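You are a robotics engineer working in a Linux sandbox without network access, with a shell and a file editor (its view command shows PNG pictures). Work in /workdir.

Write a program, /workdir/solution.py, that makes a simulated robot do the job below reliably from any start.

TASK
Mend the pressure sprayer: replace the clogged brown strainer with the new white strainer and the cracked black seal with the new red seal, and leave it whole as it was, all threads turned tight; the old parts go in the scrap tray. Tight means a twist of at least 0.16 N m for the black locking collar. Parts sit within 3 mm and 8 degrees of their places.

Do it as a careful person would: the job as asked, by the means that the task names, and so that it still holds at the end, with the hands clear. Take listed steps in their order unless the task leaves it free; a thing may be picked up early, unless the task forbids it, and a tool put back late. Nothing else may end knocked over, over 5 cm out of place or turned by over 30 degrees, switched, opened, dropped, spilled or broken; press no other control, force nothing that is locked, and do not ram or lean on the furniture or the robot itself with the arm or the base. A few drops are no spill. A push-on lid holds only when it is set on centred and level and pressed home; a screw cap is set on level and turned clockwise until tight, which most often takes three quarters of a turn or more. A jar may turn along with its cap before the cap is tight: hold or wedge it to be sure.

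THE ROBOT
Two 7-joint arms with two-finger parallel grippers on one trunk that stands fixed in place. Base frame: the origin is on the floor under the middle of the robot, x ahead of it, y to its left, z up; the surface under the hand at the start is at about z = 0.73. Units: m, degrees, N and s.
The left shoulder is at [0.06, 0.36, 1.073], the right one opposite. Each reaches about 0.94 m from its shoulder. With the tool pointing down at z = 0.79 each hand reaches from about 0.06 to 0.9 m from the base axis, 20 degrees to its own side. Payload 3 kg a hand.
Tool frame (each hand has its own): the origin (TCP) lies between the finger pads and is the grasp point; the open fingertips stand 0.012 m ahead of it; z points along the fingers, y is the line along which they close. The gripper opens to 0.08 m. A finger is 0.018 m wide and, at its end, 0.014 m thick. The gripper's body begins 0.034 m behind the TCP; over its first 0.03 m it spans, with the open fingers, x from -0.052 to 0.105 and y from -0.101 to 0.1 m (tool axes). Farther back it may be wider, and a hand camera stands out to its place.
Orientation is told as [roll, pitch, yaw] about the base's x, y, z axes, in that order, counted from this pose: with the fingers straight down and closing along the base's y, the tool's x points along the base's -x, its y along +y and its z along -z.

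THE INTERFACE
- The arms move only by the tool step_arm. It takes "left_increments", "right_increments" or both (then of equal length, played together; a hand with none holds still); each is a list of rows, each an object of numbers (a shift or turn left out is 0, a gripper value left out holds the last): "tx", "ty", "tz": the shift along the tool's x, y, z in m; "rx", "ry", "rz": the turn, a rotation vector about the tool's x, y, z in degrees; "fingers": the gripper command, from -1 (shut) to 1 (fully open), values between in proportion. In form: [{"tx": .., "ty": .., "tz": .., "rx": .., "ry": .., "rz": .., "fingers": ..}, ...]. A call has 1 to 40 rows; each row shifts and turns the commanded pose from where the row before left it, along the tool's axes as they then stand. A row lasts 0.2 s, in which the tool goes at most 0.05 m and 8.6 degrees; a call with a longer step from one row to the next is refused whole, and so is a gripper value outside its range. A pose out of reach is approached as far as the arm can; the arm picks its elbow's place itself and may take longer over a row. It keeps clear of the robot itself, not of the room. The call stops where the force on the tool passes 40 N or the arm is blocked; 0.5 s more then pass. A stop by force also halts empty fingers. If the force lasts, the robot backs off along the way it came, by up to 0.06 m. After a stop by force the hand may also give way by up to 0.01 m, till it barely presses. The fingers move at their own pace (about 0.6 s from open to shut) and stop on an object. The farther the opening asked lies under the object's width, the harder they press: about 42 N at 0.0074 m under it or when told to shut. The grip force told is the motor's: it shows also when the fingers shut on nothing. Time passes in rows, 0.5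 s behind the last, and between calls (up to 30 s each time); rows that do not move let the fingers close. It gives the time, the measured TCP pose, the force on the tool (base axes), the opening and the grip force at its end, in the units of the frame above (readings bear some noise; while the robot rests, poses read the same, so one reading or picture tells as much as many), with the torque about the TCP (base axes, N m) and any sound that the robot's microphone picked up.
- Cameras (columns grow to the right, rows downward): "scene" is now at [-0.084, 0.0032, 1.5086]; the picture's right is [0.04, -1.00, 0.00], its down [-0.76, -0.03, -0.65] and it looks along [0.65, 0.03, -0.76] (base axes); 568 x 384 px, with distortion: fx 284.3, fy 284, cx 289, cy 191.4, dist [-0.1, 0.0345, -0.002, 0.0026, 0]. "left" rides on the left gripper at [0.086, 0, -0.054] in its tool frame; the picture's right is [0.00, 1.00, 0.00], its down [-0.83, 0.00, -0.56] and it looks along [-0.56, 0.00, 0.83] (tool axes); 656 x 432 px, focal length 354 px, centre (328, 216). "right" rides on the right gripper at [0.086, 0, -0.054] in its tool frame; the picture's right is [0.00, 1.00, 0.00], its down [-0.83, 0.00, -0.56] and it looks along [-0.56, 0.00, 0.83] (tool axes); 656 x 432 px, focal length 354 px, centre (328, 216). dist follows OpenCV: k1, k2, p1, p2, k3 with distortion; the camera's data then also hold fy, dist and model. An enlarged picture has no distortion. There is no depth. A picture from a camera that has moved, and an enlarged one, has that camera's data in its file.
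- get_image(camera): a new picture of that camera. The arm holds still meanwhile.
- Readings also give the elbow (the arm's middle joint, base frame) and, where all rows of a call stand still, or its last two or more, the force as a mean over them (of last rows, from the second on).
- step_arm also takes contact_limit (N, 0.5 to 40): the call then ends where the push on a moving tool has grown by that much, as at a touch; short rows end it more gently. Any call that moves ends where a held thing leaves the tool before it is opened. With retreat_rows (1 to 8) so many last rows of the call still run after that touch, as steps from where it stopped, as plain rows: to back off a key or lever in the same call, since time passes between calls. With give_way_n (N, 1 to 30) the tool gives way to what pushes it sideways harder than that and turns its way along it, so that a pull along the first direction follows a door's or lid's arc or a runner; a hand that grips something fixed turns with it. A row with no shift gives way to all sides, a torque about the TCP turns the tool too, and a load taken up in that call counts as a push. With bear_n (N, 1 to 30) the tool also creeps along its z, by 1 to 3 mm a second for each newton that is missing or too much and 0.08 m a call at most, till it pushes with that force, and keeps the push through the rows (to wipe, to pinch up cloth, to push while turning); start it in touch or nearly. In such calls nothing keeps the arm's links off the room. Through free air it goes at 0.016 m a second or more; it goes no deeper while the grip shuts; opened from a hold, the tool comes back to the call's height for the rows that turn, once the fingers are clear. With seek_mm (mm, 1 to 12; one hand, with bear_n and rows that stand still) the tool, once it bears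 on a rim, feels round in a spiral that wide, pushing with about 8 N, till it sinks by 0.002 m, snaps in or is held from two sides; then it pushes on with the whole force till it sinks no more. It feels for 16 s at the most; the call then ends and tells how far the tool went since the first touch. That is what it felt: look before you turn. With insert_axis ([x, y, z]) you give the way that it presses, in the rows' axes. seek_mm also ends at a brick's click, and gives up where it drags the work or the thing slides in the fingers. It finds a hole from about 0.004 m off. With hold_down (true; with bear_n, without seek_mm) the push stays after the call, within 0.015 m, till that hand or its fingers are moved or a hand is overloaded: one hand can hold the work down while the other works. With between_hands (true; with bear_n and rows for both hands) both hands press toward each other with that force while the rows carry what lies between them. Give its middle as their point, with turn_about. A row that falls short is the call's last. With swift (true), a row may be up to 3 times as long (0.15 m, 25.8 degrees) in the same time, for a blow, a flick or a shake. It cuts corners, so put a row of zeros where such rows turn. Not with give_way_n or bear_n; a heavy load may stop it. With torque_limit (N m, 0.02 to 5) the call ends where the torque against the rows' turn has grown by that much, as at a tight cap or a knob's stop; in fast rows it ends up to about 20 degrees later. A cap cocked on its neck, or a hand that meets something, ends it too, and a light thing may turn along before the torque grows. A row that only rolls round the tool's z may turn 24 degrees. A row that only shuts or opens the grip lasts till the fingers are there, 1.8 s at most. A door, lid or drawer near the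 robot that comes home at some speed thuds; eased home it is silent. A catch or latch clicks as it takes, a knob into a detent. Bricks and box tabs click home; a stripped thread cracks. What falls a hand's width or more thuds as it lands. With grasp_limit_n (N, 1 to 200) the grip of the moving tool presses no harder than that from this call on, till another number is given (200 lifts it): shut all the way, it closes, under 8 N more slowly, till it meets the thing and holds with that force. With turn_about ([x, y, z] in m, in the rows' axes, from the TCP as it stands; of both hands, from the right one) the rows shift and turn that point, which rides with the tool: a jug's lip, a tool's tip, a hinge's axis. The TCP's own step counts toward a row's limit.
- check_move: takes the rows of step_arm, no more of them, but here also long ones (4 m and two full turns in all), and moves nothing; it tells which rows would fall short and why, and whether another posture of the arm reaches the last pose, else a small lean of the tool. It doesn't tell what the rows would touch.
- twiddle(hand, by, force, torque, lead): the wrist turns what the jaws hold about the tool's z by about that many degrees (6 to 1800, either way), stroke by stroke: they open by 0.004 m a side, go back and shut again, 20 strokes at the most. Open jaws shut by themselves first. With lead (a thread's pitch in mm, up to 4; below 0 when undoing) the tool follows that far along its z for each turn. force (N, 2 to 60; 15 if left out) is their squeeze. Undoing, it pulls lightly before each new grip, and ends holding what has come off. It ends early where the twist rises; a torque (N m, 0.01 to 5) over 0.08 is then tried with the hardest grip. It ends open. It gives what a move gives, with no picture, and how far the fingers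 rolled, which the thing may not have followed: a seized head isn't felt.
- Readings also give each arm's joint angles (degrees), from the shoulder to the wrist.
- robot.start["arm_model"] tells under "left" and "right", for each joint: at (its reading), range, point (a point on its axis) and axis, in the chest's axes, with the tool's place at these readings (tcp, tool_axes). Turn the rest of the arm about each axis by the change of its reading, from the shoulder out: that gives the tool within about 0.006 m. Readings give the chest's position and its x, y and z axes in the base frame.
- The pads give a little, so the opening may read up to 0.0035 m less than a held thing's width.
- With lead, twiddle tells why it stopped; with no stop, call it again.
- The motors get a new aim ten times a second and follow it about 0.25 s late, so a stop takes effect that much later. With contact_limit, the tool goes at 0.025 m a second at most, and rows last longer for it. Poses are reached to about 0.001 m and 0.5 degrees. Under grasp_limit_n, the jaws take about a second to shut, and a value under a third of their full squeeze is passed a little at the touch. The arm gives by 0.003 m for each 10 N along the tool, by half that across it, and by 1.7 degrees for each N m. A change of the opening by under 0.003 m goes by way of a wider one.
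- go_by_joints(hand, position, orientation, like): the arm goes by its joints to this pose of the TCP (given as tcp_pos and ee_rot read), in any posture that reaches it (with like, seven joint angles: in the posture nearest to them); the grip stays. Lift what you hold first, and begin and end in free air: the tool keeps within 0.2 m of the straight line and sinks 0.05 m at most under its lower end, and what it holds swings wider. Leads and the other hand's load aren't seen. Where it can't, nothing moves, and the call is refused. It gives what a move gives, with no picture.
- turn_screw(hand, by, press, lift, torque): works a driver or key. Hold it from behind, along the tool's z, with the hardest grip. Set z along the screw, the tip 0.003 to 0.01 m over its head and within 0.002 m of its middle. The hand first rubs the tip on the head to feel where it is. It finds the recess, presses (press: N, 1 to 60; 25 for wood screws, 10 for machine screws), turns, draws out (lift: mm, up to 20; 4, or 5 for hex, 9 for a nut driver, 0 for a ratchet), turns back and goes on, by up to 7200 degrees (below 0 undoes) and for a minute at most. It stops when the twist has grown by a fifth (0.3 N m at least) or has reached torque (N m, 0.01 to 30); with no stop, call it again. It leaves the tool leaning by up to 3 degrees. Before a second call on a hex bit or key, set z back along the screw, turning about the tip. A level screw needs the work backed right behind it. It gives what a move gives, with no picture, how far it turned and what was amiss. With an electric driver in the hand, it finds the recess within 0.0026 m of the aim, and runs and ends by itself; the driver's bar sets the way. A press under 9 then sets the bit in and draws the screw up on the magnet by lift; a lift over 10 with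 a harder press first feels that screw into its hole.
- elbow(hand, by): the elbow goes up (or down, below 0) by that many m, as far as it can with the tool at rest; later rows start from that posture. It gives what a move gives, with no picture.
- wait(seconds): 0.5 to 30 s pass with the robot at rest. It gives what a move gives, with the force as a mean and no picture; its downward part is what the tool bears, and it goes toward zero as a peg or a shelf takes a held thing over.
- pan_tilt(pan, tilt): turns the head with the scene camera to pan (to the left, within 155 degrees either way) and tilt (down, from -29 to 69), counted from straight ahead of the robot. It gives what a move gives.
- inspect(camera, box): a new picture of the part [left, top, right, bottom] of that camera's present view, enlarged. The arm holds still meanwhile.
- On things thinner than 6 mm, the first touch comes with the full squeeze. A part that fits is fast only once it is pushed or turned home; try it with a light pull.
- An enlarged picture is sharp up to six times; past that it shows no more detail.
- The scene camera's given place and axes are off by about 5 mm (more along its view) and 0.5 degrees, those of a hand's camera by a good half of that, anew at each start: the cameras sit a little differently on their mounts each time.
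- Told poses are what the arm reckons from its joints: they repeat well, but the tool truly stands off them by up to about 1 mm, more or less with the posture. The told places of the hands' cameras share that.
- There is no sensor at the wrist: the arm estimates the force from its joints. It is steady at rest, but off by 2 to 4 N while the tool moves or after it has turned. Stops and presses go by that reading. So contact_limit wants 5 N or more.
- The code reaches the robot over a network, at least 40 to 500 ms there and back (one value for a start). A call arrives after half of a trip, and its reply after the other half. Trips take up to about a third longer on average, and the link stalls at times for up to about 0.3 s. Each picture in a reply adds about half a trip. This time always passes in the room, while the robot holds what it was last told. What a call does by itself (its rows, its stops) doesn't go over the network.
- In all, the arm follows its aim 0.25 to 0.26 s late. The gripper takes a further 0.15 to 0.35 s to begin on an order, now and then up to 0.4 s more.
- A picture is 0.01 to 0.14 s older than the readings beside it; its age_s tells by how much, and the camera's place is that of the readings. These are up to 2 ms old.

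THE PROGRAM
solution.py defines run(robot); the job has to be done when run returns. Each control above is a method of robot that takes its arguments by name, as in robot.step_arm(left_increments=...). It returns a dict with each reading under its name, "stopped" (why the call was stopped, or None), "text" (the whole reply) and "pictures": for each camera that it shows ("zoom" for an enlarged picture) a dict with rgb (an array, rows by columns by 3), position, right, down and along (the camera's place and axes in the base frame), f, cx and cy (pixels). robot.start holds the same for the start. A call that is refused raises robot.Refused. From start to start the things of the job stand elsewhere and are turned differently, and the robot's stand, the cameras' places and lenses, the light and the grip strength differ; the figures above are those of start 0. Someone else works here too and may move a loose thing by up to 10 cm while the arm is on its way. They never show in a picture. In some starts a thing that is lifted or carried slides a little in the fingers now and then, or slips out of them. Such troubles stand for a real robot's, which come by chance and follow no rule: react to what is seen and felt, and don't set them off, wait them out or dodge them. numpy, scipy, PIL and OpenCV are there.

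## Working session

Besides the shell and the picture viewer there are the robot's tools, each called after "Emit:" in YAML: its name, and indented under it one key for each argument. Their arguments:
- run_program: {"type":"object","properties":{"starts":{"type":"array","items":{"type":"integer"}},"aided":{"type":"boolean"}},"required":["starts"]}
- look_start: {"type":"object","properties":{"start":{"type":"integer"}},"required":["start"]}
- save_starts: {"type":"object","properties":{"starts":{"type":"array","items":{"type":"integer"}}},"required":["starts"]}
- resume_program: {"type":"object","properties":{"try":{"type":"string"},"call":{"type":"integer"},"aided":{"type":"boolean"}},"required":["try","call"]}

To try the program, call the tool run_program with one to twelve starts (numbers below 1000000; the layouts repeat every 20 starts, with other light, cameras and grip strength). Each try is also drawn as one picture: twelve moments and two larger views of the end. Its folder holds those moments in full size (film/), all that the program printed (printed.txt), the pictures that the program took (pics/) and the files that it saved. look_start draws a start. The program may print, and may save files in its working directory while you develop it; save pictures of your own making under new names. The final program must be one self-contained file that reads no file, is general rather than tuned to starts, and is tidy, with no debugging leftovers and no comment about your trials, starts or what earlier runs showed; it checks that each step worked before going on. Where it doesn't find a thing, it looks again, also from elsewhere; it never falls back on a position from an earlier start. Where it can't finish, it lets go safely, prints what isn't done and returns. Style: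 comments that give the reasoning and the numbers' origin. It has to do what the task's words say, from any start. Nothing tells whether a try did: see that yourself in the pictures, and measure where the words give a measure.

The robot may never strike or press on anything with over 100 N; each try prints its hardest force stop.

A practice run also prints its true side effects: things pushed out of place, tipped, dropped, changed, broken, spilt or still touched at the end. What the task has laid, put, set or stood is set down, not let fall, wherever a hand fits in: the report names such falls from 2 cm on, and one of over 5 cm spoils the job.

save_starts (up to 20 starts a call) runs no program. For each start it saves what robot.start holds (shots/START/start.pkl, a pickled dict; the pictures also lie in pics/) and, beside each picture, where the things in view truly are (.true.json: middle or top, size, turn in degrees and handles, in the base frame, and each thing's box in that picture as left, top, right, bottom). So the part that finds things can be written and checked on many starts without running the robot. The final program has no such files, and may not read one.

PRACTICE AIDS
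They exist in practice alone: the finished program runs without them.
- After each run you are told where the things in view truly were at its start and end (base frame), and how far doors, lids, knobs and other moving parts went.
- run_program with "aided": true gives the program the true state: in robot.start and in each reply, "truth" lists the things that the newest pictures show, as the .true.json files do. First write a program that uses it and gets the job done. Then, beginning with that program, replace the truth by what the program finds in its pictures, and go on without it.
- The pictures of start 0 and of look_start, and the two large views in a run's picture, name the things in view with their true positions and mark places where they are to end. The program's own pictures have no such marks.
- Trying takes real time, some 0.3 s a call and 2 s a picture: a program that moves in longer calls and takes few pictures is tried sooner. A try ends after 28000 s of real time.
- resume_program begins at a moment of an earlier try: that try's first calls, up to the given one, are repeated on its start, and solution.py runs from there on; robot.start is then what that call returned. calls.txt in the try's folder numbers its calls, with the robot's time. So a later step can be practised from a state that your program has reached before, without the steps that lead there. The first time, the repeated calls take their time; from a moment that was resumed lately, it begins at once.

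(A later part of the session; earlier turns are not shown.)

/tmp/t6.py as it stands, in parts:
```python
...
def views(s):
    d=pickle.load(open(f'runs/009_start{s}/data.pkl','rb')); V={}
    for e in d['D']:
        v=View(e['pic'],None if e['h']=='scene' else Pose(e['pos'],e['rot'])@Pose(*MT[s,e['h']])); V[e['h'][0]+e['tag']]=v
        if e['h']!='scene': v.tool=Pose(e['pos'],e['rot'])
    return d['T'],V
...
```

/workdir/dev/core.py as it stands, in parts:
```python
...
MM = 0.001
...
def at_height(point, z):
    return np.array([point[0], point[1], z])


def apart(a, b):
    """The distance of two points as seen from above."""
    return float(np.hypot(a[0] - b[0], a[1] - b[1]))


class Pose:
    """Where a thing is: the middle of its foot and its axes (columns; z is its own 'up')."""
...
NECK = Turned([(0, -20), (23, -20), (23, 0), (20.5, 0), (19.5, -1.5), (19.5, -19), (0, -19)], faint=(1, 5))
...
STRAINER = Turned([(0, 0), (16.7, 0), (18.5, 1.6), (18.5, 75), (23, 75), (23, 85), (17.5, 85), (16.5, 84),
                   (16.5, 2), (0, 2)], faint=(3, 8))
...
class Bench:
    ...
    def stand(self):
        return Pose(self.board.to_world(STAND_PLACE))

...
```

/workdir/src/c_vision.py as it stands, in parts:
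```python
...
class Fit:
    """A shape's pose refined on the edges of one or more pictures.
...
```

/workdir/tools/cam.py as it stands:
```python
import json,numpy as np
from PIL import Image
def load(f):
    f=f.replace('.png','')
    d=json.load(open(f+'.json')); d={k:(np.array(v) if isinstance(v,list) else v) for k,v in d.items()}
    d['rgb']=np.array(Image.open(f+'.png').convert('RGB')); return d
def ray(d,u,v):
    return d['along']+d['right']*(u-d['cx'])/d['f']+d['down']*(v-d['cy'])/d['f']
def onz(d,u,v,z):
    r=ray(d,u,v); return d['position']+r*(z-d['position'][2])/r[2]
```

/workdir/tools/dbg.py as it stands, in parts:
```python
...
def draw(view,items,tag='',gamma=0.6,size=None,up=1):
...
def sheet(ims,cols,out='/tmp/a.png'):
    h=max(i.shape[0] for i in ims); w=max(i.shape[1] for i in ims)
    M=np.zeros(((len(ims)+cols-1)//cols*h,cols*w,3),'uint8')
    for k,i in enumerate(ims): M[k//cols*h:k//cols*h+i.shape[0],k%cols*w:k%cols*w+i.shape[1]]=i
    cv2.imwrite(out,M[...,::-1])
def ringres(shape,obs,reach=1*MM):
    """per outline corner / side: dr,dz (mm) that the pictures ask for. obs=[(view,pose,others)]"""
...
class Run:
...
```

Emit:
run_program:
  starts: [21,22,43,44,25,28,29,32]
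  aided: true

```text
start 21: the program ran to its end; ended at 600 s after 446 calls; force stops 0; side effects: none; picture: runs/017_start21/film.png
truly, at the start (base frame, m): new white strainer middle [0.547, 0.069, 0.78], turned -125.0 degrees; new red seal middle [0.53, -0.194, 0.744], turned -56.0 degrees; yellow-handled air pump middle [0.455, 0.09, 0.917], turned -90.0 degrees; black locking collar middle [0.455, 0.09, 0.922], turned -90.0 degrees; scrap tray top [0.383, -0.115, 0.742], turned -90.0 degrees; flip lid of the solution bottle middle [0.794, -0.339, 0.893], turned to -0.0 degrees (shut 0.0, open 150.0); white spray button middle [0.562, -0.305, 0.839], slid to -0.0 (shut 0.0, open 0.005); pink spray button middle [0.632, -0.332, 0.837], slid to -0.0 (shut 0.0, open 0.005); teal cap middle [0.794, -0.339, 0.883], turned 160.0 degrees; purple spray button middle [0.689, -0.323, 0.837], slid to -0.0 (shut 0.0, open 0.005); white spray head middle [0.562, -0.305, 0.807], turned 70.0 degrees; pink spray head middle [0.632, -0.332, 0.805], turned -140.0 degrees; purple spray head middle [0.689, -0.323, 0.805], turned -30.0 degrees; pressure sprayer tank middle [0.455, 0.097, 0.826], turned -90.0 degrees; blue spray button middle [0.57, 0.5, 0.837], slid to -0.0 (shut 0.0, open 0.005); green spray button middle [0.68, 0.52, 0.839], slid to -0.0 (shut 0.0, open 0.005)
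truly, at the end (base frame, m): new white strainer middle [0.455, 0.09, 0.881], turned 17.0 degrees; yellow-handled air pump middle [0.456, 0.09, 0.917], turned -14.0 degrees; black locking collar middle [0.455, 0.09, 0.922], turned 9.0 degrees; clogged brown strainer middle [0.372, -0.065, 0.784], turned -149.0 degrees; cracked black seal middle [0.383, -0.116, 0.748], turned 151.0 degrees; scrap tray top [0.383, -0.115, 0.742], turned -90.0 degrees; white spray button middle [0.562, -0.305, 0.839], slid to -0.0 (shut 0.0, open 0.005); white spray head middle [0.562, -0.305, 0.807], turned 70.0 degrees; blue spray button middle [0.57, 0.5, 0.837], slid to -0.0 (shut 0.0, open 0.005); blue spray head middle [0.57, 0.5, 0.805], turned 0.0 degrees; white suction hose middle [0.378, 0.465, 0.734]; pink spray button middle [0.632, -0.332, 0.837], slid to -0.0 (shut 0.0, open 0.005)
truly, parts that move: flip lid of the solution bottle turns from 0 (shut) to 150 (open) degrees: -0 at the start, -0 to -0 on the way, -0 at the end; white spray button slides from 0 (shut) to 5 (open) mm: -0 at the start, -0 to -0 on the way, -0 at the end; pink spray button slides from 0 (shut) to 5 (open) mm: -0 at the start, -0 to -0 on the way, -0 at the end; purple spray button slides from 0 (shut) to 5 (open) mm: -0 at the start, -0 to -0 on the way, -0 at the end; blue spray button slides from 0 (shut) to 5 (open) mm: -0 at the start, -0 to -0 on the way, -0 at the end; green spray button slides from 0 (shut) to 5 (open) mm: -0 at the start, -0 to -0 on the way, -0 at the end; dip tube of the white head turns from -32 (shut) to 32 (open) degrees: -0.1 at the start, -0.1 to -0.1 on the way, -0.1 at the end; dip tube of the pink head turns from -32 (shut) to 32 (open) degrees: -0.1 at the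 start, -0.1 to -0.1 on the way, -0.1 at the end
Setback: the collar is no longer where it was.
The sprayer is mended and the old parts are in the scrap tray.

start 22: the program ran to its end; ended at 263 s after 195 calls; force stops 0; side effects: none; picture: runs/017_start22/film.png
truly, at the start (base frame, m): new white strainer middle [0.558, -0.068, 0.78], turned 122.0 degrees; new red seal middle [0.578, -0.187, 0.738], turned -105.0 degrees; yellow-handled air pump middle [0.455, 0.14, 0.917], turned -90.0 degrees; black locking collar middle [0.455, 0.14, 0.922], turned -90.0 degrees; scrap tray top [0.383, -0.065, 0.742], turned -90.0 degrees; white spray button middle [0.562, -0.255, 0.839], slid to -0.0 (shut 0.0, open 0.005); white spray head middle [0.562, -0.255, 0.807], turned 70.0 degrees; pink spray button middle [0.632, -0.282, 0.837], slid to -0.0 (shut 0.0, open 0.005); pink spray head middle [0.632, -0.282, 0.805], turned -140.0 degrees; purple spray button middle [0.689, -0.273, 0.837], slid to -0.0 (shut 0.0, open 0.005); purple spray head middle [0.689, -0.273, 0.805], turned -30.0 degrees; flip lid of the solution bottle middle [0.794, -0.289, 0.893], turned to -0.0 degrees (shut 0.0, open 150.0); teal cap middle [0.794, -0.289, 0.883], turned 160.0 degrees; white-topped spray bottle middle [0.562, -0.255, 0.777], turned 70.0 degrees; dip tube of the white head middle [0.562, -0.251, 0.756], turned to -0.1 degrees (shut -32.0, open 32.0); pink-topped spray bottle middle [0.632, -0.282, 0.776], turned -140.0 degrees
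truly, at the end (base frame, m): new white strainer middle [0.558, -0.068, 0.78], turned 122.0 degrees; new red seal middle [0.578, -0.187, 0.738], turned -105.0 degrees; yellow-handled air pump middle [0.531, 0.315, 0.801], turned -64.0 degrees; black locking collar middle [0.426, 0.34, 0.756], turned 159.0 degrees; clogged brown strainer middle [0.454, 0.139, 0.881], turned -89.0 degrees; cracked black seal middle [0.384, -0.075, 0.748], turned 152.0 degrees; scrap tray top [0.383, -0.065, 0.742], turned -90.0 degrees; white spray button middle [0.562, -0.255, 0.839], slid to -0.0 (shut 0.0, open 0.005); white spray head middle [0.562, -0.255, 0.807], turned 70.0 degrees; pressure sprayer tank middle [0.455, 0.147, 0.826], turned -89.0 degrees; blue spray button middle [0.57, 0.55, 0.837], slid to -0.0 (shut 0.0, open 0.005)
truly, parts that move: white spray button slides from 0 (shut) to 5 (open) mm: -0 at the start, -0 to -0 on the way, -0 at the end; pink spray button slides from 0 (shut) to 5 (open) mm: -0 at the start, -0 to -0 on the way, -0 at the end; purple spray button slides from 0 (shut) to 5 (open) mm: -0 at the start, -0 to -0 on the way, -0 at the end; flip lid of the solution bottle turns from 0 (shut) to 150 (open) degrees: -0 at the start, -0 to -0 on the way, -0 at the end; dip tube of the white head turns from -32 (shut) to 32 (open) degrees: -0.1 at the start, -0.1 to -0.1 on the way, -0.1 at the end; blue spray button slides from 0 (shut) to 5 (open) mm: -0 at the start, -0 to -0 on the way, -0 at the end; green spray button slides from 0 (shut) to 5 (open) mm: -0 at the start, -0 to -0 on the way, -0 at the end
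Setback: the left arm finds no way (it found no way there; nothing moved).
Setback: the left arm finds no way (it found no way there; nothing moved).
Setback: the left arm finds no way (it found no way there; nothing moved).
Setback: the left arm finds no way (it found no way there; nothing moved).
Setback: the left arm finds no way (it found no way there; nothing moved).
Setback: the left arm finds no way (it found no way there; nothing moved).
Setback: the left arm finds no way (it found no way there; nothing moved).
Setback: the left arm finds no way (it found no way there; nothing moved).
Stopped: 8 tries went wrong. Not done: scrap the old strainer, fit the new strainer, fit the new seal, put back the pump, put back the collar, tighten the collar.

start 43: the program ran to its end; ended at 629 s after 404 calls; force stops 0; side effects: none; picture: runs/017_start43/film.png
truly, at the start (base frame, m): new white strainer middle [0.548, -0.106, 0.78], turned -74.0 degrees; new red seal middle [0.643, -0.042, 0.744], turned 76.0 degrees; yellow-handled air pump middle [0.505, 0.14, 0.917], turned -90.0 degrees; black locking collar middle [0.505, 0.14, 0.922], turned -90.0 degrees; scrap tray top [0.433, -0.065, 0.742], turned -90.0 degrees; white spray button middle [0.612, -0.255, 0.839], slid to -0.0 (shut 0.0, open 0.005); white spray head middle [0.612, -0.255, 0.807], turned 70.0 degrees; pink spray button middle [0.682, -0.282, 0.837], slid to -0.0 (shut 0.0, open 0.005); pressure sprayer tank middle [0.505, 0.147, 0.826], turned -90.0 degrees; pink spray head middle [0.682, -0.282, 0.805], turned -140.0 degrees; purple spray button middle [0.739, -0.273, 0.837], slid to -0.0 (shut 0.0, open 0.005); white-topped spray bottle middle [0.612, -0.255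, 0.777], turned 70.0 degrees; purple spray head middle [0.739, -0.273, 0.805], turned -30.0 degrees; dip tube of the white head middle [0.612, -0.251, 0.756], turned to -0.1 degrees (shut -32.0, open 32.0); pink-topped spray bottle middle [0.682, -0.282, 0.776], turned -140.0 degrees; flip lid of the solution bottle middle [0.844, -0.289, 0.893], turned to -0.0 degrees (shut 0.0, open 150.0)
truly, at the end (base frame, m): new white strainer middle [0.505, 0.14, 0.881], turned -89.0 degrees; new red seal middle [0.505, 0.139, 0.926], turned 128.0 degrees; yellow-handled air pump middle [0.505, 0.14, 0.917], turned -2.0 degrees; black locking collar middle [0.505, 0.14, 0.922], turned 1.0 degrees; clogged brown strainer middle [0.413, -0.016, 0.784], turned -147.0 degrees; cracked black seal middle [0.434, -0.064, 0.748], turned -88.0 degrees; scrap tray top [0.433, -0.065, 0.742], turned -90.0 degrees; white spray button middle [0.612, -0.255, 0.839], slid to -0.0 (shut 0.0, open 0.005)
truly, parts that move: white spray button slides from 0 (shut) to 5 (open) mm: -0 at the start, -0 to -0 on the way, -0 at the end; pink spray button slides from 0 (shut) to 5 (open) mm: -0 at the start, -0 to -0 on the way, -0 at the end; purple spray button slides from 0 (shut) to 5 (open) mm: -0 at the start, -0 to -0 on the way, -0 at the end; dip tube of the white head turns from -32 (shut) to 32 (open) degrees: -0.1 at the start, -0.1 to -0.1 on the way, -0.1 at the end; flip lid of the solution bottle turns from 0 (shut) to 150 (open) degrees: -0 at the start, -0 to -0 on the way, -0 at the end; blue spray button slides from 0 (shut) to 5 (open) mm: -0 at the start, -0 to -0 on the way, -0 at the end; green spray button slides from 0 (shut) to 5 (open) mm: -0 at the start, -0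 to -0 on the way, -0 at the end; dip tube of the pink head turns from -32 (shut) to 32 (open) degrees: -0.1 at the start, -0.1 to -0.1 on the way, -0.1 at the end
Setback: the new strainer did not go in.
The sprayer is mended and the old parts are in the scrap tray.

start 44: the program ran to its end; ended at 605 s after 445 calls; force stops 0; side effects: none; picture: runs/017_start44/film.png
truly, at the start (base frame, m): new white strainer middle [0.605, 0.015, 0.78], turned -43.0 degrees; new red seal middle [0.559, -0.075, 0.744], turned -45.0 degrees; yellow-handled air pump middle [0.505, 0.14, 0.917], turned -90.0 degrees; black locking collar middle [0.505, 0.14, 0.922], turned -90.0 degrees; scrap tray top [0.433, -0.065, 0.742], turned -90.0 degrees; white spray button middle [0.612, -0.255, 0.839], slid to -0.0 (shut 0.0, open 0.005); pressure sprayer tank middle [0.505, 0.147, 0.826], turned -90.0 degrees; white spray head middle [0.612, -0.255, 0.807], turned 70.0 degrees; pink spray button middle [0.682, -0.282, 0.837], slid to -0.0 (shut 0.0, open 0.005); pink spray head middle [0.682, -0.282, 0.805], turned -140.0 degrees; purple spray button middle [0.739, -0.273, 0.837], slid to -0.0 (shut 0.0, open 0.005); white-topped spray bottle middle [0.612, -0.255, 0.777], turned 70.0 degrees; purple spray head middle [0.739, -0.273, 0.805], turned -30.0 degrees; dip tube of the white head middle [0.612, -0.251, 0.756], turned to -0.1 degrees (shut -32.0, open 32.0); scrap tray middle [0.433, -0.065, 0.753], turned -90.0 degrees; sprayer repair board middle [0.495, 0.14, 0.756], turned -90.0 degrees
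truly, at the end (base frame, m): new white strainer middle [0.505, 0.14, 0.881], turned 117.0 degrees; new red seal middle [0.505, 0.14, 0.926], turned -41.0 degrees; yellow-handled air pump middle [0.505, 0.14, 0.917], turned -16.0 degrees; black locking collar middle [0.505, 0.14, 0.923], turned 112.0 degrees; clogged brown strainer middle [0.433, -0.014, 0.784], turned -148.0 degrees; cracked black seal middle [0.433, -0.066, 0.748], turned 137.0 degrees; scrap tray top [0.433, -0.065, 0.742], turned -90.0 degrees; white spray button middle [0.612, -0.255, 0.839], slid to -0.0 (shut 0.0, open 0.005)
truly, parts that move: white spray button slides from 0 (shut) to 5 (open) mm: -0 at the start, -0 to -0 on the way, -0 at the end; pink spray button slides from 0 (shut) to 5 (open) mm: -0 at the start, -0 to -0 on the way, -0 at the end; purple spray button slides from 0 (shut) to 5 (open) mm: -0 at the start, -0 to -0 on the way, -0 at the end; dip tube of the white head turns from -32 (shut) to 32 (open) degrees: -0.1 at the start, -0.1 to -0.1 on the way, -0.1 at the end; flip lid of the solution bottle turns from 0 (shut) to 150 (open) degrees: -0 at the start, -0 to -0 on the way, -0 at the end; blue spray button slides from 0 (shut) to 5 (open) mm: -0 at the start, -0 to -0 on the way, -0 at the end; green spray button slides from 0 (shut) to 5 (open) mm: -0 at the start, -0 to -0 on the way, -0 at the end; dip tube of the green head turns from -32 (shut) to 32 (open) degrees: -0.1 at the start, -0.1 to -0.1 on the way, -0.1 at the end
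Setback: the new strainer did not go in.
Setback: the new strainer did not go in.
Stopped: the collar does not get tight. Not done: tighten the collar.

start 25: the program ran to its end; ended at 572 s after 415 calls; force stops 0; side effects: none; picture: runs/017_start25/film.png
truly, at the start (base frame, m): new white strainer middle [0.511, -0.173, 0.78], turned -143.0 degrees; new red seal middle [0.587, -0.031, 0.744], turned 75.0 degrees; yellow-handled air pump middle [0.455, 0.04, 0.917], turned -90.0 degrees; black locking collar middle [0.455, 0.04, 0.922], turned -90.0 degrees; scrap tray top [0.383, -0.165, 0.742], turned -90.0 degrees; white spray button middle [0.562, -0.355, 0.839], slid to -0.0 (shut 0.0, open 0.005); pink spray button middle [0.632, -0.382, 0.837], slid to -0.0 (shut 0.0, open 0.005); white spray head middle [0.562, -0.355, 0.807], turned 70.0 degrees; purple spray button middle [0.689, -0.373, 0.837], slid to -0.0 (shut 0.0, open 0.005); pink spray head middle [0.632, -0.382, 0.805], turned -140.0 degrees; flip lid of the solution bottle middle [0.794, -0.389, 0.893], turned to -0.0 degrees (shut 0.0, open 150.0); teal cap middle [0.794, -0.389, 0.883], turned 160.0 degrees; pressure sprayer tank middle [0.455, 0.047, 0.826], turned -90.0 degrees; purple spray head middle [0.689, -0.373, 0.805], turned -30.0 degrees; white-topped spray bottle middle [0.562, -0.355, 0.777], turned 70.0 degrees; pink-topped spray bottle middle [0.632, -0.382, 0.776], turned -140.0 degrees
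truly, at the end (base frame, m): new white strainer middle [0.454, 0.04, 0.881], turned -167.0 degrees; new red seal middle [0.455, 0.04, 0.926], turned 107.0 degrees; yellow-handled air pump middle [0.454, 0.04, 0.917], turned -16.0 degrees; black locking collar middle [0.455, 0.04, 0.922], turned -78.0 degrees; clogged brown strainer middle [0.364, -0.114, 0.784], turned -148.0 degrees; cracked black seal middle [0.383, -0.164, 0.748], turned 152.0 degrees; scrap tray top [0.383, -0.165, 0.742], turned -90.0 degrees; white spray button middle [0.562, -0.355, 0.839], slid to -0.0 (shut 0.0, open 0.005); white spray head middle [0.562, -0.355, 0.807], turned 70.0 degrees; blue spray button middle [0.57, 0.45, 0.837], slid to -0.0 (shut 0.0, open 0.005); blue spray head middle [0.57, 0.45, 0.805], turned 0.0 degrees; white suction hose middle [0.378, 0.415, 0.734]; pink spray button middle [0.632, -0.382, 0.837], slid to -0.0 (shut 0.0, open 0.005); white suction hose middle [0.378, 0.493, 0.734]
truly, parts that move: white spray button slides from 0 (shut) to 5 (open) mm: -0 at the start, -0 to -0 on the way, -0 at the end; pink spray button slides from 0 (shut) to 5 (open) mm: -0 at the start, -0 to -0 on the way, -0 at the end; purple spray button slides from 0 (shut) to 5 (open) mm: -0 at the start, -0 to -0 on the way, -0 at the end; flip lid of the solution bottle turns from 0 (shut) to 150 (open) degrees: -0 at the start, -0 to -0 on the way, -0 at the end; blue spray button slides from 0 (shut) to 5 (open) mm: -0 at the start, -0 to -0 on the way, -0 at the end; green spray button slides from 0 (shut) to 5 (open) mm: -0 at the start, -0 to -0 on the way, -0 at the end; dip tube of the white head turns from -32 (shut) to 32 (open) degrees: -0.1 at the start, -0.1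 to -0.1 on the way, -0.1 at the end; dip tube of the purple head turns from -32 (shut) to 32 (open) degrees: -0.1 at the start, -0.1 to -0.1 on the way, -0.1 at the end
Setback: the new strainer did not go in.
The sprayer is mended and the old parts are in the scrap tray.

start 28: the program ran to its end; ended at 713 s after 421 calls; force stops 0; side effects: none; picture: runs/017_start28/film.png
truly, at the start (base frame, m): new white strainer middle [0.603, 0.116, 0.78], turned 10.0 degrees; new red seal middle [0.566, -0.079, 0.744], turned -77.0 degrees; yellow-handled air pump middle [0.505, 0.14, 0.917], turned -90.0 degrees; black locking collar middle [0.505, 0.14, 0.922], turned -90.0 degrees; scrap tray top [0.433, -0.065, 0.742], turned -90.0 degrees; white spray button middle [0.612, -0.255, 0.839], slid to -0.0 (shut 0.0, open 0.005); flip lid of the solution bottle middle [0.844, -0.289, 0.893], turned to -0.0 degrees (shut 0.0, open 150.0); pink spray button middle [0.682, -0.282, 0.837], slid to -0.0 (shut 0.0, open 0.005); purple spray button middle [0.739, -0.273, 0.837], slid to -0.0 (shut 0.0, open 0.005); teal cap middle [0.844, -0.289, 0.883], turned 160.0 degrees; white spray head middle [0.612, -0.255, 0.807], turned 70.0 degrees; pink spray head middle [0.682, -0.282, 0.805], turned -140.0 degrees; purple spray head middle [0.739, -0.273, 0.805], turned -30.0 degrees; pressure sprayer tank middle [0.505, 0.147, 0.826], turned -90.0 degrees; pressure sprayer leaflet middle [0.817, 0.038, 0.863], turned -84.0 degrees; white-topped spray bottle middle [0.612, -0.255, 0.777], turned 70.0 degrees
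truly, at the end (base frame, m): new white strainer middle [0.505, 0.14, 0.881], turned 165.0 degrees; new red seal middle [0.504, 0.14, 0.926], turned -98.0 degrees; yellow-handled air pump middle [0.505, 0.14, 0.917], turned -11.0 degrees; black locking collar middle [0.505, 0.14, 0.922], turned 8.0 degrees; clogged brown strainer middle [0.414, -0.017, 0.784], turned -148.0 degrees; cracked black seal middle [0.432, -0.065, 0.748], turned -88.0 degrees; scrap tray top [0.433, -0.065, 0.742], turned -90.0 degrees; white spray button middle [0.612, -0.255, 0.839], slid to -0.0 (shut 0.0, open 0.005)
truly, parts that move: white spray button slides from 0 (shut) to 5 (open) mm: -0 at the start, -0 to -0 on the way, -0 at the end; flip lid of the solution bottle turns from 0 (shut) to 150 (open) degrees: -0 at the start, -0 to -0 on the way, -0 at the end; pink spray button slides from 0 (shut) to 5 (open) mm: -0 at the start, -0 to -0 on the way, -0 at the end; purple spray button slides from 0 (shut) to 5 (open) mm: -0 at the start, -0 to -0 on the way, -0 at the end; dip tube of the white head turns from -32 (shut) to 32 (open) degrees: -0.1 at the start, -0.1 to -0.1 on the way, -0.1 at the end; blue spray button slides from 0 (shut) to 5 (open) mm: -0 at the start, -0 to -0 on the way, -0 at the end; green spray button slides from 0 (shut) to 5 (open) mm: -0 at the start, -0 to -0 on the way, -0 at the end; dip tube of the purple head turns from -32 (shut) to 32 (open) degrees: -0.1 at the start, -0.1 to -0.1 on the way, -0.1 at the end
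Setback: the pump slipped out of the fingers.
The sprayer is mended and the old parts are in the scrap tray.

start 29: the program ran to its end; ended at 590 s after 396 calls; force stops 0; side effects: none; picture: runs/017_start29/film.png
truly, at the start (base frame, m): new white strainer middle [0.639, 0.065, 0.78], turned -146.0 degrees; new red seal middle [0.545, -0.164, 0.744], turned 38.0 degrees; yellow-handled air pump middle [0.505, 0.14, 0.917], turned -90.0 degrees; black locking collar middle [0.505, 0.14, 0.922], turned -90.0 degrees; scrap tray top [0.433, -0.065, 0.742], turned -90.0 degrees; white spray button middle [0.613, -0.255, 0.839], slid to -0.0 (shut 0.0, open 0.005); white spray head middle [0.613, -0.255, 0.807], turned 70.0 degrees; pink spray button middle [0.682, -0.281, 0.837], slid to -0.0 (shut 0.0, open 0.005); blue spray button middle [0.62, 0.55, 0.837], slid to -0.0 (shut 0.0, open 0.005); pink spray head middle [0.682, -0.281, 0.805], turned -140.0 degrees; white-topped spray bottle middle [0.613, -0.255, 0.777], turned 70.0 degrees; blue spray head middle [0.62, 0.55, 0.805], turned 0.0 degrees; dip tube of the white head middle [0.612, -0.251, 0.756], turned to -0.1 degrees (shut -32.0, open 32.0); purple spray button middle [0.739, -0.273, 0.837], slid to -0.0 (shut 0.0, open 0.005); green spray button middle [0.73, 0.57, 0.839], slid to -0.0 (shut 0.0, open 0.005); purple spray head middle [0.739, -0.273, 0.805], turned -30.0 degrees
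truly, at the end (base frame, m): new white strainer middle [0.505, 0.14, 0.881], turned -104.0 degrees; yellow-handled air pump middle [0.505, 0.14, 0.917], turned -3.0 degrees; black locking collar middle [0.505, 0.14, 0.922], turned 12.0 degrees; clogged brown strainer middle [0.413, -0.017, 0.784], turned -148.0 degrees; cracked black seal middle [0.433, -0.066, 0.748], turned -88.0 degrees; scrap tray top [0.433, -0.065, 0.742], turned -90.0 degrees; white spray button middle [0.613, -0.255, 0.839], slid to -0.0 (shut 0.0, open 0.005)
truly, parts that move: white spray button slides from 0 (shut) to 5 (open) mm: -0 at the start, -0 to -0 on the way, -0 at the end; pink spray button slides from 0 (shut) to 5 (open) mm: -0 at the start, -0 to -0 on the way, -0 at the end; blue spray button slides from 0 (shut) to 5 (open) mm: -0 at the start, -0 to -0 on the way, -0 at the end; dip tube of the white head turns from -32 (shut) to 32 (open) degrees: -0.1 at the start, -0.1 to -0.1 on the way, -0.1 at the end; purple spray button slides from 0 (shut) to 5 (open) mm: -0 at the start, -0 to -0 on the way, -0 at the end; green spray button slides from 0 (shut) to 5 (open) mm: -0 at the start, -0 to -0 on the way, -0 at the end; flip lid of the solution bottle turns from 0 (shut) to 150 (open) degrees: -0 at the start, -0 to -0 on the way, -0 at the end; dip tube of the pink head turns from -32 (shut) to 32 (open) degrees: -0.1 at the start, -0.1 to -0.1 on the way, -0.1 at the end
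Setback: the new seal does not sit right.
The sprayer is mended and the old parts are in the scrap tray.

start 32: the program ran to its end; ended at 566 s after 416 calls; force stops 0; side effects: none; picture: runs/017_start32/film.png
truly, at the start (base frame, m): new white strainer middle [0.48, -0.246, 0.772], turned -103.0 degrees; new red seal middle [0.619, 0.003, 0.744], turned 125.0 degrees; yellow-handled air pump middle [0.505, 0.09, 0.917], turned -90.0 degrees; black locking collar middle [0.505, 0.09, 0.922], turned -90.0 degrees; scrap tray top [0.433, -0.115, 0.742], turned -90.0 degrees; pressure sprayer tank middle [0.505, 0.097, 0.826], turned -90.0 degrees; white spray button middle [0.612, -0.305, 0.839], slid to -0.0 (shut 0.0, open 0.005); white spray head middle [0.612, -0.305, 0.807], turned 70.0 degrees; pink spray button middle [0.682, -0.332, 0.837], slid to -0.0 (shut 0.0, open 0.005); blue spray button middle [0.62, 0.5, 0.837], slid to -0.0 (shut 0.0, open 0.005); sprayer repair board middle [0.495, 0.09, 0.756], turned -90.0 degrees; scrap tray middle [0.433, -0.115, 0.753], turned -90.0 degrees; pink spray head middle [0.682, -0.332, 0.805], turned -140.0 degrees; blue spray head middle [0.62, 0.5, 0.805], turned 0.0 degrees; white-topped spray bottle middle [0.612, -0.305, 0.777], turned 70.0 degrees; purple spray button middle [0.739, -0.323, 0.837], slid to -0.0 (shut 0.0, open 0.005)
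truly, at the end (base frame, m): new red seal middle [0.506, 0.09, 0.926], turned 170.0 degrees; yellow-handled air pump middle [0.505, 0.089, 0.917], turned -8.0 degrees; black locking collar middle [0.505, 0.09, 0.922], turned 5.0 degrees; clogged brown strainer middle [0.423, -0.066, 0.784], turned -148.0 degrees; cracked black seal middle [0.432, -0.125, 0.748], turned -88.0 degrees; scrap tray top [0.433, -0.115, 0.742], turned -90.0 degrees; white spray button middle [0.612, -0.305, 0.839], slid to -0.0 (shut 0.0, open 0.005); white spray head middle [0.612, -0.305, 0.807], turned 70.0 degrees
truly, parts that move: white spray button slides from 0 (shut) to 5 (open) mm: -0 at the start, -0 to -0 on the way, -0 at the end; pink spray button slides from 0 (shut) to 5 (open) mm: -0 at the start, -0 to -0 on the way, -0 at the end; blue spray button slides from 0 (shut) to 5 (open) mm: -0 at the start, -0 to -0 on the way, -0 at the end; purple spray button slides from 0 (shut) to 5 (open) mm: -0 at the start, -0 to -0 on the way, -0 at the end; dip tube of the white head turns from -32 (shut) to 32 (open) degrees: -0.1 at the start, -0.1 to -0.1 on the way, -0.1 at the end; green spray button slides from 0 (shut) to 5 (open) mm: -0 at the start, -0 to -0 on the way, -0 at the end; dip tube of the pink head turns from -32 (shut) to 32 (open) degrees: -0.1 at the start, -0.1 to -0.1 on the way, -0.1 at the end; flip lid of the solution bottle turns from 0 (shut) to 150 (open) degrees: -0 at the start, -0 to -0 on the way, -0 at the end
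Setback: the new strainer did not go in.
Setback: the new strainer did not go in.
The sprayer is mended and the old parts are in the scrap tray.
```

```bash
cd /workdir; grep -n -B14 -A12 'did not go in' runs/017_start43/log.txt | cut -c1-170; echo; tail -50 runs/017_start44/log.txt | cut -c1-150
```

```text
84-#203 313s    rec r42 shown new strainer OK 0.69 sc 0.73 0.59 tint 1.00 [49.4 -240.9 -175.9] tilt 5.81 err [3.8 2.6 1.0] ttilt 0
85-#206 317s    rec r44 shown new strainer OK 0.86 sc 0.71 0.38 tint 0.90 [42.5 -246.3 -177.3] tilt 0.49 err [0.7 -0.0 -0.2] ttilt 0
86-#215 328s    fit r46 leaflet_face LEAFLET 1.00 [216.1 -54.9 -183.8] tilt 0.00
87-#215 328s    choose r47 right cost 0.05 clear 39.41 [-0.3 0.4 69.6] [43.1 -245.9 82.7]
88-#220 337s    rec r48 pick_up new strainer OK 0.90 sc 0.73 0.44 tint 0.83 [42.1 -246.9 -175.5] tilt 0.64 err [0.4 -0.5 1.6] ttilt 0
89-#222 341s    feel 40.00 left -0.10 off [-0.3 0.2 -0.1] F [-0.8 1.3 -1.2]
90-#223 343s    shut right True 45.00
91-#223 343s lower_into right
92-#226 349s    grip r50 new strainer 0.86 [0.6 -0.1 83.7] was [0.4 0.4 84.1] lean [-0.1 0.1] err [-0.1 -0.5 2.1] ttilt 1
93-#226 349s    fit r51 lower_into NECK 0.39 [2.5 1.4 0.0] tilt 0.00
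94-#229 351s    grip r52 new strainer 0.83 [0.6 -0.1 83.6] was [0.6 -0.1 83.7] lean [0.1 0.0] err [0.4 -1.1 1.2] ttilt 0
95-#229 351s    fit r53 lower_into NECK 0.28 [2.6 1.2 -0.0] tilt 0.00
96-#231 354s      > step_arm stopped in row 2 (right hand): TOUCH
97-#231 354s    feel 79.02 left 76.63 off [0.2 0.5 0.0] F [-0.6 0.7 0.2]
98:#232 355s !!! Mishap the new strainer did not go in
99-#232 355s install new strainer
100-#232 355s lower_into right
101-#235 358s    grip r54 new strainer 0.85 [0.5 -0.2 83.6] was [0.6 -0.1 83.6] lean [0.2 0.1] err [-0.1 -0.8 2.0] ttilt 1
102-#235 358s    fit r55 lower_into NECK 0.70 [-0.3 0.1 0.0] tilt 0.00
103-#238 360s    grip r56 new strainer 0.87 [0.6 -0.1 83.5] was [0.5 -0.2 83.6] lean [0.1 0.1] err [-0.3 -0.8 1.2] ttilt 1
104-#238 360s    fit r57 lower_into NECK 0.81 [-0.4 -0.1 0.1] tilt 0.00
105-#241 368s      > step_arm stopped in row 4 (right hand): TOUCH
106-#241 368s    feel 79.09 left 4.58 off [-0.3 0.5 0.0] F [-1.1 -0.4 0.5]
107-#245 372s    rec r58 see_on_tank new strainer OK 0.89 sc 0.63 tint 0.75 [-1.4 -0.2 -74.3] tilt 0.85 err [-0.1 0.3 1.8] ttilt 0
108-#245 372s install new seal
109-#245 372s pick_up new seal
110-#245 372s find new seal

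#361 484s    grip r99 collar 0.95 [0.7 0.1 35.0] was [0.6 0.1 35.1] lean [-0.1 -0.1] err [0.2 -0.5 0.2] ttilt 0
#361 484s    fit r100 lower_into PUMP 0.79 [-0.2 -0.4 -60.5] tilt 0.00
#364 490s      > step_arm stopped in row 4 (left hand): TOUCH
#364 490s    feel 70.39 left 1.53 off [0.4 0.6 0.0] F [-0.5 0.4 0.5]
#368 494s    rec r101 see_on_tank collar OK 0.88 sc 0.64 tint 0.75 [-0.4 0.3 -0.9] tilt 0.12 err [-0.1 0.1 -0.1] ttilt 0
#368 494s tighten
#371 496s    rec r102 see_on_tank collar OK 0.90 sc 0.63 tint 0.73 [-0.1 0.3 -0.8] tilt 0.15 err [0.2 -0.0 -0.1] ttilt 0
#375 500s    fit r103 collar_rise COLLAR 0.91 [-0.1 0.7 -0.5] tilt 0.14
#377 503s    shut left True 55.90
#378 506s      > step_arm stopped in row 8 (left hand): the torque grew by the amount asked
#378 506s    turn_collar -270 turned -83.69 M 0.38 F [-2.2 -2.2 3.5]
#382 510s    fit r104 collar_rise COLLAR 0.94 [-0.2 0.1 -1.5] tilt 0.13
#384 513s    shut left True 55.60
#385 516s      > step_arm stopped in row 9 (left hand): the torque grew by the amount asked
#385 516s    turn_collar -270 turned -91.73 M 0.43 F [0.5 -1.8 3.2]
#389 520s    fit r105 collar_rise COLLAR 0.94 [-0.3 0.7 -2.6] tilt 0.04
#391 523s    shut left True 55.40
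#392 526s      > step_arm stopped in row 7 (left hand): the torque grew by the amount asked
#392 526s    turn_collar -270 turned -76.37 M 0.38 F [0.1 -2.4 3.3]
#396 530s    fit r106 collar_rise COLLAR 0.91 [0.3 0.2 -3.6] tilt 0.18
#398 533s    shut left True 56.20
#399 536s      > step_arm stopped in row 7 (left hand): the torque grew by the amount asked
#399 536s    turn_collar -270 turned -70.82 M 0.56 F [1.7 -0.7 3.8]
#403 539s    fit r107 collar_rise COLLAR 0.85 [0.3 0.4 -4.0] tilt 0.10
#405 542s    shut left True 56.20
#406 545s      > step_arm stopped in row 7 (left hand): the torque grew by the amount asked
#406 545s    turn_collar -270 turned -67.28 M 0.37 F [1.2 -2.7 3.4]
#410 549s    fit r108 collar_rise COLLAR 0.92 [-0.1 0.4 -5.0] tilt 0.12
#412 552s    shut left True 56.20
#413 554s      > step_arm stopped in row 7 (left hand): the torque grew by the amount asked
#413 554s    turn_collar -270 turned -66.11 M 0.43 F [1.5 -2.6 3.3]
#417 558s    fit r109 collar_rise COLLAR 0.91 [0.4 0.3 -5.2] tilt 0.28
#419 561s    shut left True 56.20
#420 564s      > step_arm stopped in row 9 (left hand): the torque grew by the amount asked
#420 564s    turn_collar -270 turned -92.39 M 0.34 F [-0.1 -2.4 4.9]
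#424 568s    fit r110 collar_rise COLLAR 0.93 [0.4 0.3 -6.7] tilt 0.18
#426 571s    shut left True 55.90
#427 574s      > step_arm stopped in row 8 (left hand): the torque grew by the amount asked
#427 574s    turn_collar -270 turned -78.71 M 0.39 F [0.3 -3.9 4.0]
#431 578s    fit r111 collar_rise COLLAR 0.88 [0.1 0.2 -7.5] tilt 0.21
#433 581s    shut left True 55.40
#434 586s      > step_arm stopped in row 18 (left hand): the torque grew by the amount asked
#434 586s    turn_collar -270 turned -80.61 M 0.22 F [-0.7 -3.9 4.3]
#438 590s    fit r112 collar_rise COLLAR 0.87 [0.2 0.1 -8.4] tilt 0.28
#440 593s    shut left True 55.60
#441 600s      > step_arm stopped in row 18 (left hand): the torque grew by the amount asked
#441 600s    turn_collar -270 turned -82.30 M 0.55 F [0.0 -2.7 3.6]
#441 600s !!! Trouble the collar does not get tight
#441 600s clear_hands
#445 605s end cpu 28.67 []
```

```bash
cd /workdir && for d in runs/017_start{44,21,43,25,28,29,32} runs/016_*; do echo "$d: $(grep turn_collar $d/log.txt | awk '{printf "%s/%.0f/M%s  ", $4,$6,$8}')"; done; for s in 21 43 44 25 28 29 32; do echo "$s: $(grep 'lower_into NECK' runs/017_start$s/log.txt | awk '{printf "%s %s %s %s | ", $4,$7,$8,$9}')"; done; ./py - <<'EOF'
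from dbg import *
ims=[]
for st,ks in ((43,(51,55,57)),):
    R=Run(17,st)
    for k in ks:
        r=R[k]; v=r.views[0]; ims.append(draw(v,[(r.shape,r.pose,r.others)],'r%d'%k,gamma=1.5))
R=Run(17,43); ims.append(R[51].views[0].rgb)
sheet(ims,2)
EOF
```

```text
runs/017_start44: 270.00/270/M-0.88  270.00/270/M-0.95  270.00/270/M-0.87  185.37/185/M-0.34  -270/-84/M0.38  -270/-92/M0.43  -270/-76/M0.38  -270/-71/M0.56  -270/-67/M0.37  -270/-66/M0.43  -270/-92/M0.34  -270/-79/M0.39  -270/-81/M0.22  -270/-82/M0.55  
runs/017_start21: 270.00/270/M0.76  270.00/270/M0.66  270.00/270/M0.62  187.53/187/M0.22  -270/-270/M-0.64  -270/-270/M-0.85  -270/-270/M-0.69  -270/-96/M-0.52  -270/-4/M-0.11  
runs/017_start43: 270.00/270/M-0.09  270.00/270/M0.00  270.00/270/M0.08  170.40/171/M0.03  -270/-270/M-0.12  -270/-270/M-0.01  -270/-270/M-0.09  -270/-95/M-0.22  -270/-4/M0.08  
runs/017_start25: 270.00/270/M0.20  270.00/270/M0.33  270.00/270/M0.38  168.61/169/M0.05  -270/-270/M-0.46  -270/-270/M-0.49  -270/-270/M-0.37  -270/-270/M-0.06  -270/-10/M-0.05  -270/-4/M0.05  
runs/017_start28: 270.00/270/M-0.06  270.00/270/M-0.05  270.00/270/M-0.08  247.66/248/M-0.04  -270/-270/M0.08  -270/-270/M0.11  -270/-270/M0.08  -270/-90/M0.16  -270/-4/M-0.03  
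runs/017_start29: 270.00/270/M-0.48  270.00/270/M-0.42  270.00/270/M-0.38  189.44/189/M-0.32  -270/-250/M0.32  -270/-270/M0.23  -270/-241/M0.39  -270/-129/M0.15  
runs/017_start32: 270.00/270/M-0.04  270.00/270/M0.16  270.00/270/M0.09  185.83/186/M0.14  -270/-270/M-0.13  -270/-270/M-0.08  -270/-270/M-0.06  -270/-93/M-0.02  -270/-4/M0.00  
runs/016_start11: 270.00/270/M-0.08  270.00/270/M-0.03  270.00/270/M-0.06  179.63/180/M0.06  
runs/016_start15: 270.00/270/M-0.22  270.00/271/M-0.08  270.00/270/M-0.11  160.71/161/M0.31  -270/-96/M0.36  -270/-95/M0.46  -270/-110/M0.50  -270/-143/M0.31  -270/-96/M0.42  -270/-135/M0.42  -270/-100/M0.43  -270/-86/M0.39  
runs/016_start26: 270.00/270/M-0.13  270.00/270/M-0.16  270.00/270/M0.01  173.55/174/M0.08  -270/-184/M0.42  -270/-179/M0.44  -270/-270/M0.40  -270/-142/M0.31  -270/-118/M0.09  
runs/016_start7: 270.00/270/M-0.22  270.00/270/M-0.09  270.00/270/M-0.26  176.11/176/M-0.04  84.14/82/M-0.99  
21: r51 0.88 [-0.1 0.3 | r53 0.86 [-0.7 0.5 | 
43: r51 0.39 [2.5 1.4 | r53 0.28 [2.6 1.2 | r55 0.70 [-0.3 0.1 | r57 0.81 [-0.4 -0.1 | 
44: r51 0.83 [0.1 -0.4 | r53 0.93 [-0.0 -0.2 | r55 0.48 [2.7 -1.7 | r57 0.49 [2.6 -1.4 | r59 0.88 [0.4 -0.1 | r61 0.86 [-0.0 -0.1 | 
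25: r51 0.75 [-0.3 0.1 | r53 0.89 [-0.1 0.2 | r55 0.74 [-0.3 -0.1 | r57 0.88 [-0.4 0.1 | 
28: r52 0.86 [-0.1 0.2 | r54 0.88 [-0.1 0.3 | 
29: r51 0.86 [-0.1 -0.1 | r53 0.85 [0.2 -0.1 | 
32: r51 0.84 [0.0 0.0 | r53 0.88 [-0.2 0.2 | r55 0.90 [-0.4 0.0 | r57 0.85 [-0.3 0.3 | r59 0.90 [-0.1 0.1 | r61 0.89 [-0.2 0.6 | 
```

View /tmp/a.png

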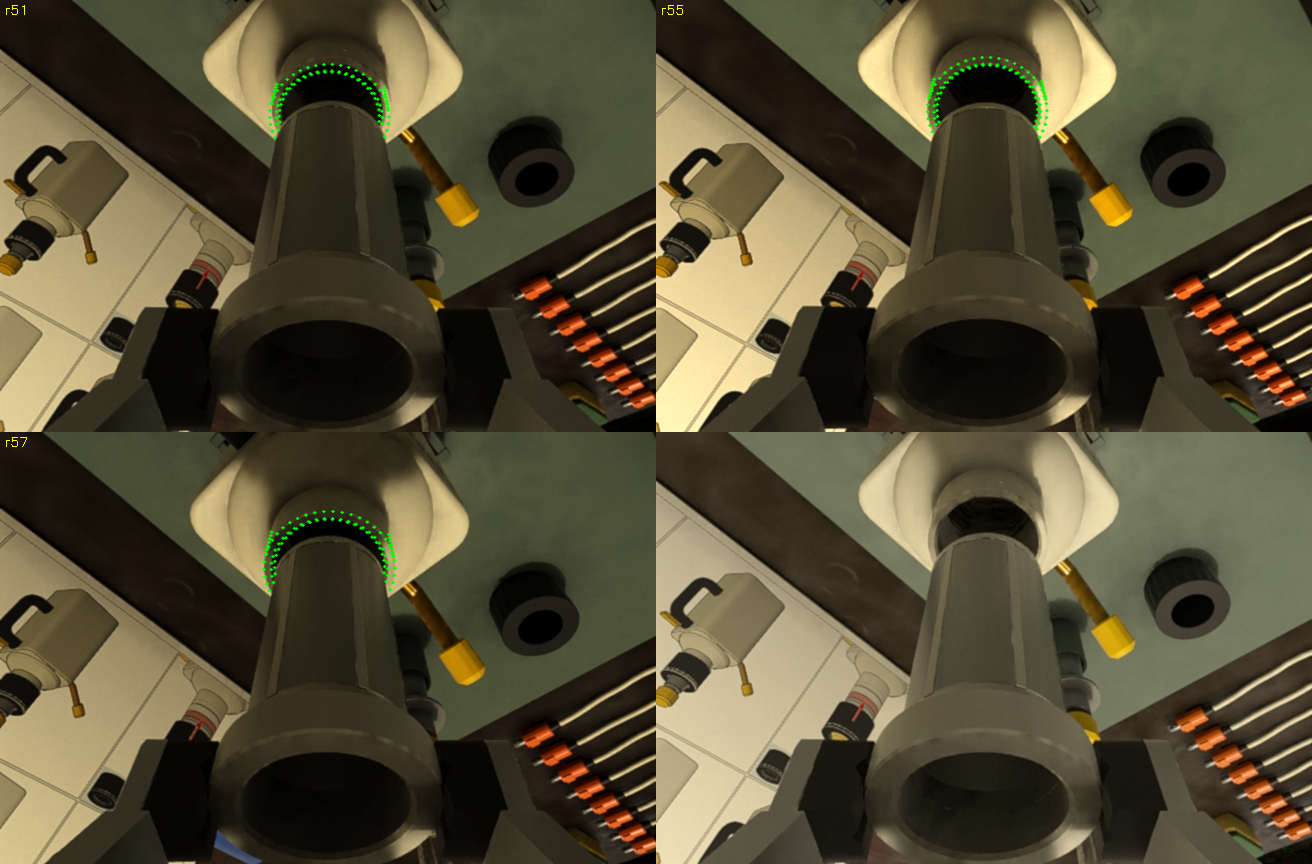

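```bash
cd /workdir && for s in 44 25 32; do echo == $s; grep -E -B4 'did not go in' runs/017_start$s/log.txt | grep -v -E 'Mishap|^--' | cut -c1-150; done; grep -h -E 'feel (7[0-9]|8[0-9])' runs/017*/log.txt | cut -c1-100
```

```text
== 44
#229 321s    grip r52 new strainer 0.85 [1.1 -2.3 83.5] was [1.0 -2.2 83.5] lean [-0.3 1.7] err [-0.6 0.5 1.0] ttilt 0
#229 321s    fit r53 lower_into NECK 0.93 [-0.0 -0.2 0.1] tilt 0.00
#231 323s      > step_arm stopped in row 3 (left hand): TOUCH
#231 323s    feel 79.05 left 74.00 off [0.3 -0.1 0.0] F [-0.5 0.0 0.6]
#238 328s    grip r56 new strainer 0.85 [1.1 -2.4 83.5] was [1.0 -2.3 83.5] lean [-0.3 1.8] err [-0.3 0.6 1.4] ttilt 1
#238 328s    fit r57 lower_into NECK 0.49 [2.6 -1.4 -0.0] tilt 0.00
#240 331s      > step_arm stopped in row 3 (left hand): TOUCH
#240 331s    feel 79.00 left 76.70 off [-0.2 -0.2 0.0] F [-0.5 0.3 1.2]
== 25
#229 311s    grip r52 new strainer 0.89 [0.2 0.5 83.3] was [0.1 0.5 83.4] lean [0.2 -0.4] err [0.3 -0.7 1.1] ttilt 0
#229 311s    fit r53 lower_into NECK 0.89 [-0.1 0.2 0.1] tilt 0.00
#231 314s      > step_arm stopped in row 3 (right hand): TOUCH
#231 314s    feel 79.09 left 74.23 off [0.1 0.0 0.0] F [-1.0 -1.4 -2.1]
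== 32
#229 309s    grip r52 new strainer 0.86 [0.4 0.2 84.0] was [0.3 0.2 84.0] lean [0.1 0.0] err [-1.2 -0.4 1.4] ttilt 0
#229 309s    fit r53 lower_into NECK 0.88 [-0.2 0.2 0.1] tilt 0.00
#231 312s      > step_arm stopped in row 3 (right hand): TOUCH
#231 312s    feel 79.12 left 73.81 off [0.2 0.2 0.0] F [0.0 -0.9 -0.8]
#238 317s    grip r56 new strainer 0.85 [0.4 0.2 84.1] was [0.3 0.2 84.0] lean [0.1 0.0] err [-1.1 -0.3 1.1] ttilt 0
#238 317s    fit r57 lower_into NECK 0.85 [-0.3 0.3 0.1] tilt 0.00
#240 319s      > step_arm stopped in row 3 (right hand): TOUCH
#240 319s    feel 79.09 left 74.39 off [0.4 0.3 0.0] F [-1.3 -0.4 0.4]
#238 323s    feel 79.13 left 5.05 off [0.8 -0.5 0.0] F [0.2 -0.3 0.8]
#321 428s    feel 81.65 left 1.51 off [0.2 -0.4 1.5] F [-0.1 0.2 2.8]
#231 314s    feel 79.09 left 74.23 off [0.1 0.0 0.0] F [-1.0 -1.4 -2.1]
#241 325s    feel 79.07 left 5.49 off [0.3 -0.9 0.0] F [0.4 0.3 0.0]
#321 429s    feel 81.72 left 1.58 off [-0.1 -1.0 1.6] F [-0.3 1.6 2.0]
#358 475s    feel 70.52 left 1.65 off [0.9 -0.3 1.7] F [-1.6 0.8 4.0]
#246 416s    feel 79.13 left 1.61 off [0.0 -0.5 0.0] F [-0.1 1.5 1.0]
#335 558s    feel 81.81 left 1.22 off [0.1 0.6 1.2] F [0.1 -2.3 1.9]
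#236 345s    feel 78.98 left 5.02 off [-0.7 0.3 0.0] F [-1.0 0.6 1.2]
#317 458s    feel 83.76 left 1.55 off [-0.2 1.0 1.5] F [1.8 0.0 2.5]
#354 508s    feel 70.61 left 1.49 off [0.0 -0.3 1.5] F [-0.6 -0.8 3.3]
#231 312s    feel 79.12 left 73.81 off [0.2 0.2 0.0] F [0.0 -0.9 -0.8]
#240 319s    feel 79.09 left 74.39 off [0.4 0.3 0.0] F [-1.3 -0.4 0.4]
#250 331s    feel 79.09 left 4.25 off [-0.3 -0.4 0.0] F [0.6 -1.1 1.1]
#330 438s    feel 81.90 left 1.25 off [-0.2 -0.5 1.3] F [-0.4 -0.9 2.5]
#231 354s    feel 79.02 left 76.63 off [0.2 0.5 0.0] F [-0.6 0.7 0.2]
#241 368s    feel 79.09 left 4.58 off [-0.3 0.5 0.0] F [-1.1 -0.4 0.5]
#318 488s    feel 82.13 left 1.52 off [0.5 -0.1 1.5] F [0.1 0.0 0.1]
#355 542s    feel 70.38 left 1.50 off [0.2 0.0 1.5] F [0.4 0.1 3.7]
#231 323s    feel 79.05 left 74.00 off [0.3 -0.1 0.0] F [-0.5 0.0 0.6]
#240 331s    feel 79.00 left 76.70 off [-0.2 -0.2 0.0] F [-0.5 0.3 1.2]
#250 342s    feel 78.93 left 5.55 off [0.8 0.6 0.0] F [-1.1 0.1 -0.1]
#327 443s    feel 82.29 left 1.34 off [0.4 -0.2 1.3] F [-0.3 2.5 4.7]
#364 490s    feel 70.39 left 1.53 off [0.4 0.6 0.0] F [-0.5 0.4 0.5]
```

```bash
cd /workdir && ./py - <<'EOF'
from dbg import *
held=[];seated=[];necks=[];stand=[]
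for n,st in [(17,s) for s in (21,43,44,25,28,29,32)]+[(16,11),(16,26)]:
    R=Run(n,st); rooms=[r for r in R.R if r['who']=='room']; N=rooms[-1]['board'][0]
    for k,r in enumerate(R.R):
        if r['who']=='lower_into' and r['shape']=='NECK' and r['share']>.6:
            g=R[k-1]; q=R[k]; v=g.views[0]; tool=v.blinds[0][0]
            held.append((v,g.pose,[])); necks.append((v,q.pose,q.others))
        if r['who']=='recognise' and r['part']=='new strainer' and r['share']>.7 and r['score']>.55 and r['pose'][1][2,2]>.99:
            q=R[k]; v=q.views[0]
            if v.camera.foot[2]-q.pose.foot[2]>.25: continue
            if apart(q.pose.foot,N)<.01:
                f=Fit([v],STRAINER,Pose(at_height(q.pose.foot,N[2]+.101)),(MM,MM,0),0,q.others); seated.append((v,f.pose,q.others)); print(st,'seated',(q.pose.foot-N)/MM,(f.pose.foot-N)/MM)
            elif st!=32:
                f=Fit([v],STRAINER,Pose(at_height(q.pose.foot,N[2])),(MM,MM,0),0,q.others); stand.append((v,f.pose,q.others)); print(st,'stand',(q.pose.foot-N)/MM,(f.pose.foot-N)/MM)
for name,sh,o in (('held',STRAINER,held),('seated',STRAINER,seated),('stand',STRAINER,stand),('neck',NECK,necks)):
    print(name); ringres(sh,o)
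ims=[draw(held[1][0],[(STRAINER,held[1][1]),(NECK,necks[1][1],necks[1][2])],up=4,gamma=1)[150:650,950:1650],draw(held[1][0],[],up=4,gamma=1)[150:650,950:1650],draw(stand[0][0],[(STRAINER,stand[0][1])],gamma=1),draw(seated[0][0],[(STRAINER,seated[0][1],seated[0][2])],gamma=1)]
sheet(ims,2)
EOF
```

```text
21 stand [ 93.04 -20.53   0.38] [ 92.07 -20.78   0.  ]
43 stand [  42.12 -246.9     0.52] [  42.9  -245.93    0.  ]
43 seated [ -1.42  -0.23 101.68] [ -0.29   0.93 101.  ]
44 stand [ 100.6  -125.42    0.53] [ 100.19 -124.94    0.  ]
25 stand [  55.53 -214.27    0.33] [  55.79 -213.53    0.  ]
25 seated [  0.43   0.09 100.97] [ -0.1  -0.1 101. ]
28 stand [ 99.26 -24.52   0.58] [ 98.24 -24.01   0.  ]
29 stand [133.65 -74.64   0.48] [134.15 -74.65   0.  ]
32 seated [ -0.37  -0.88 102.09] [  0.2    0.54 101.  ]Traceback (most recent call last):
  File "<stdin>", line 9, in <module>
KeyError: 'score'
```

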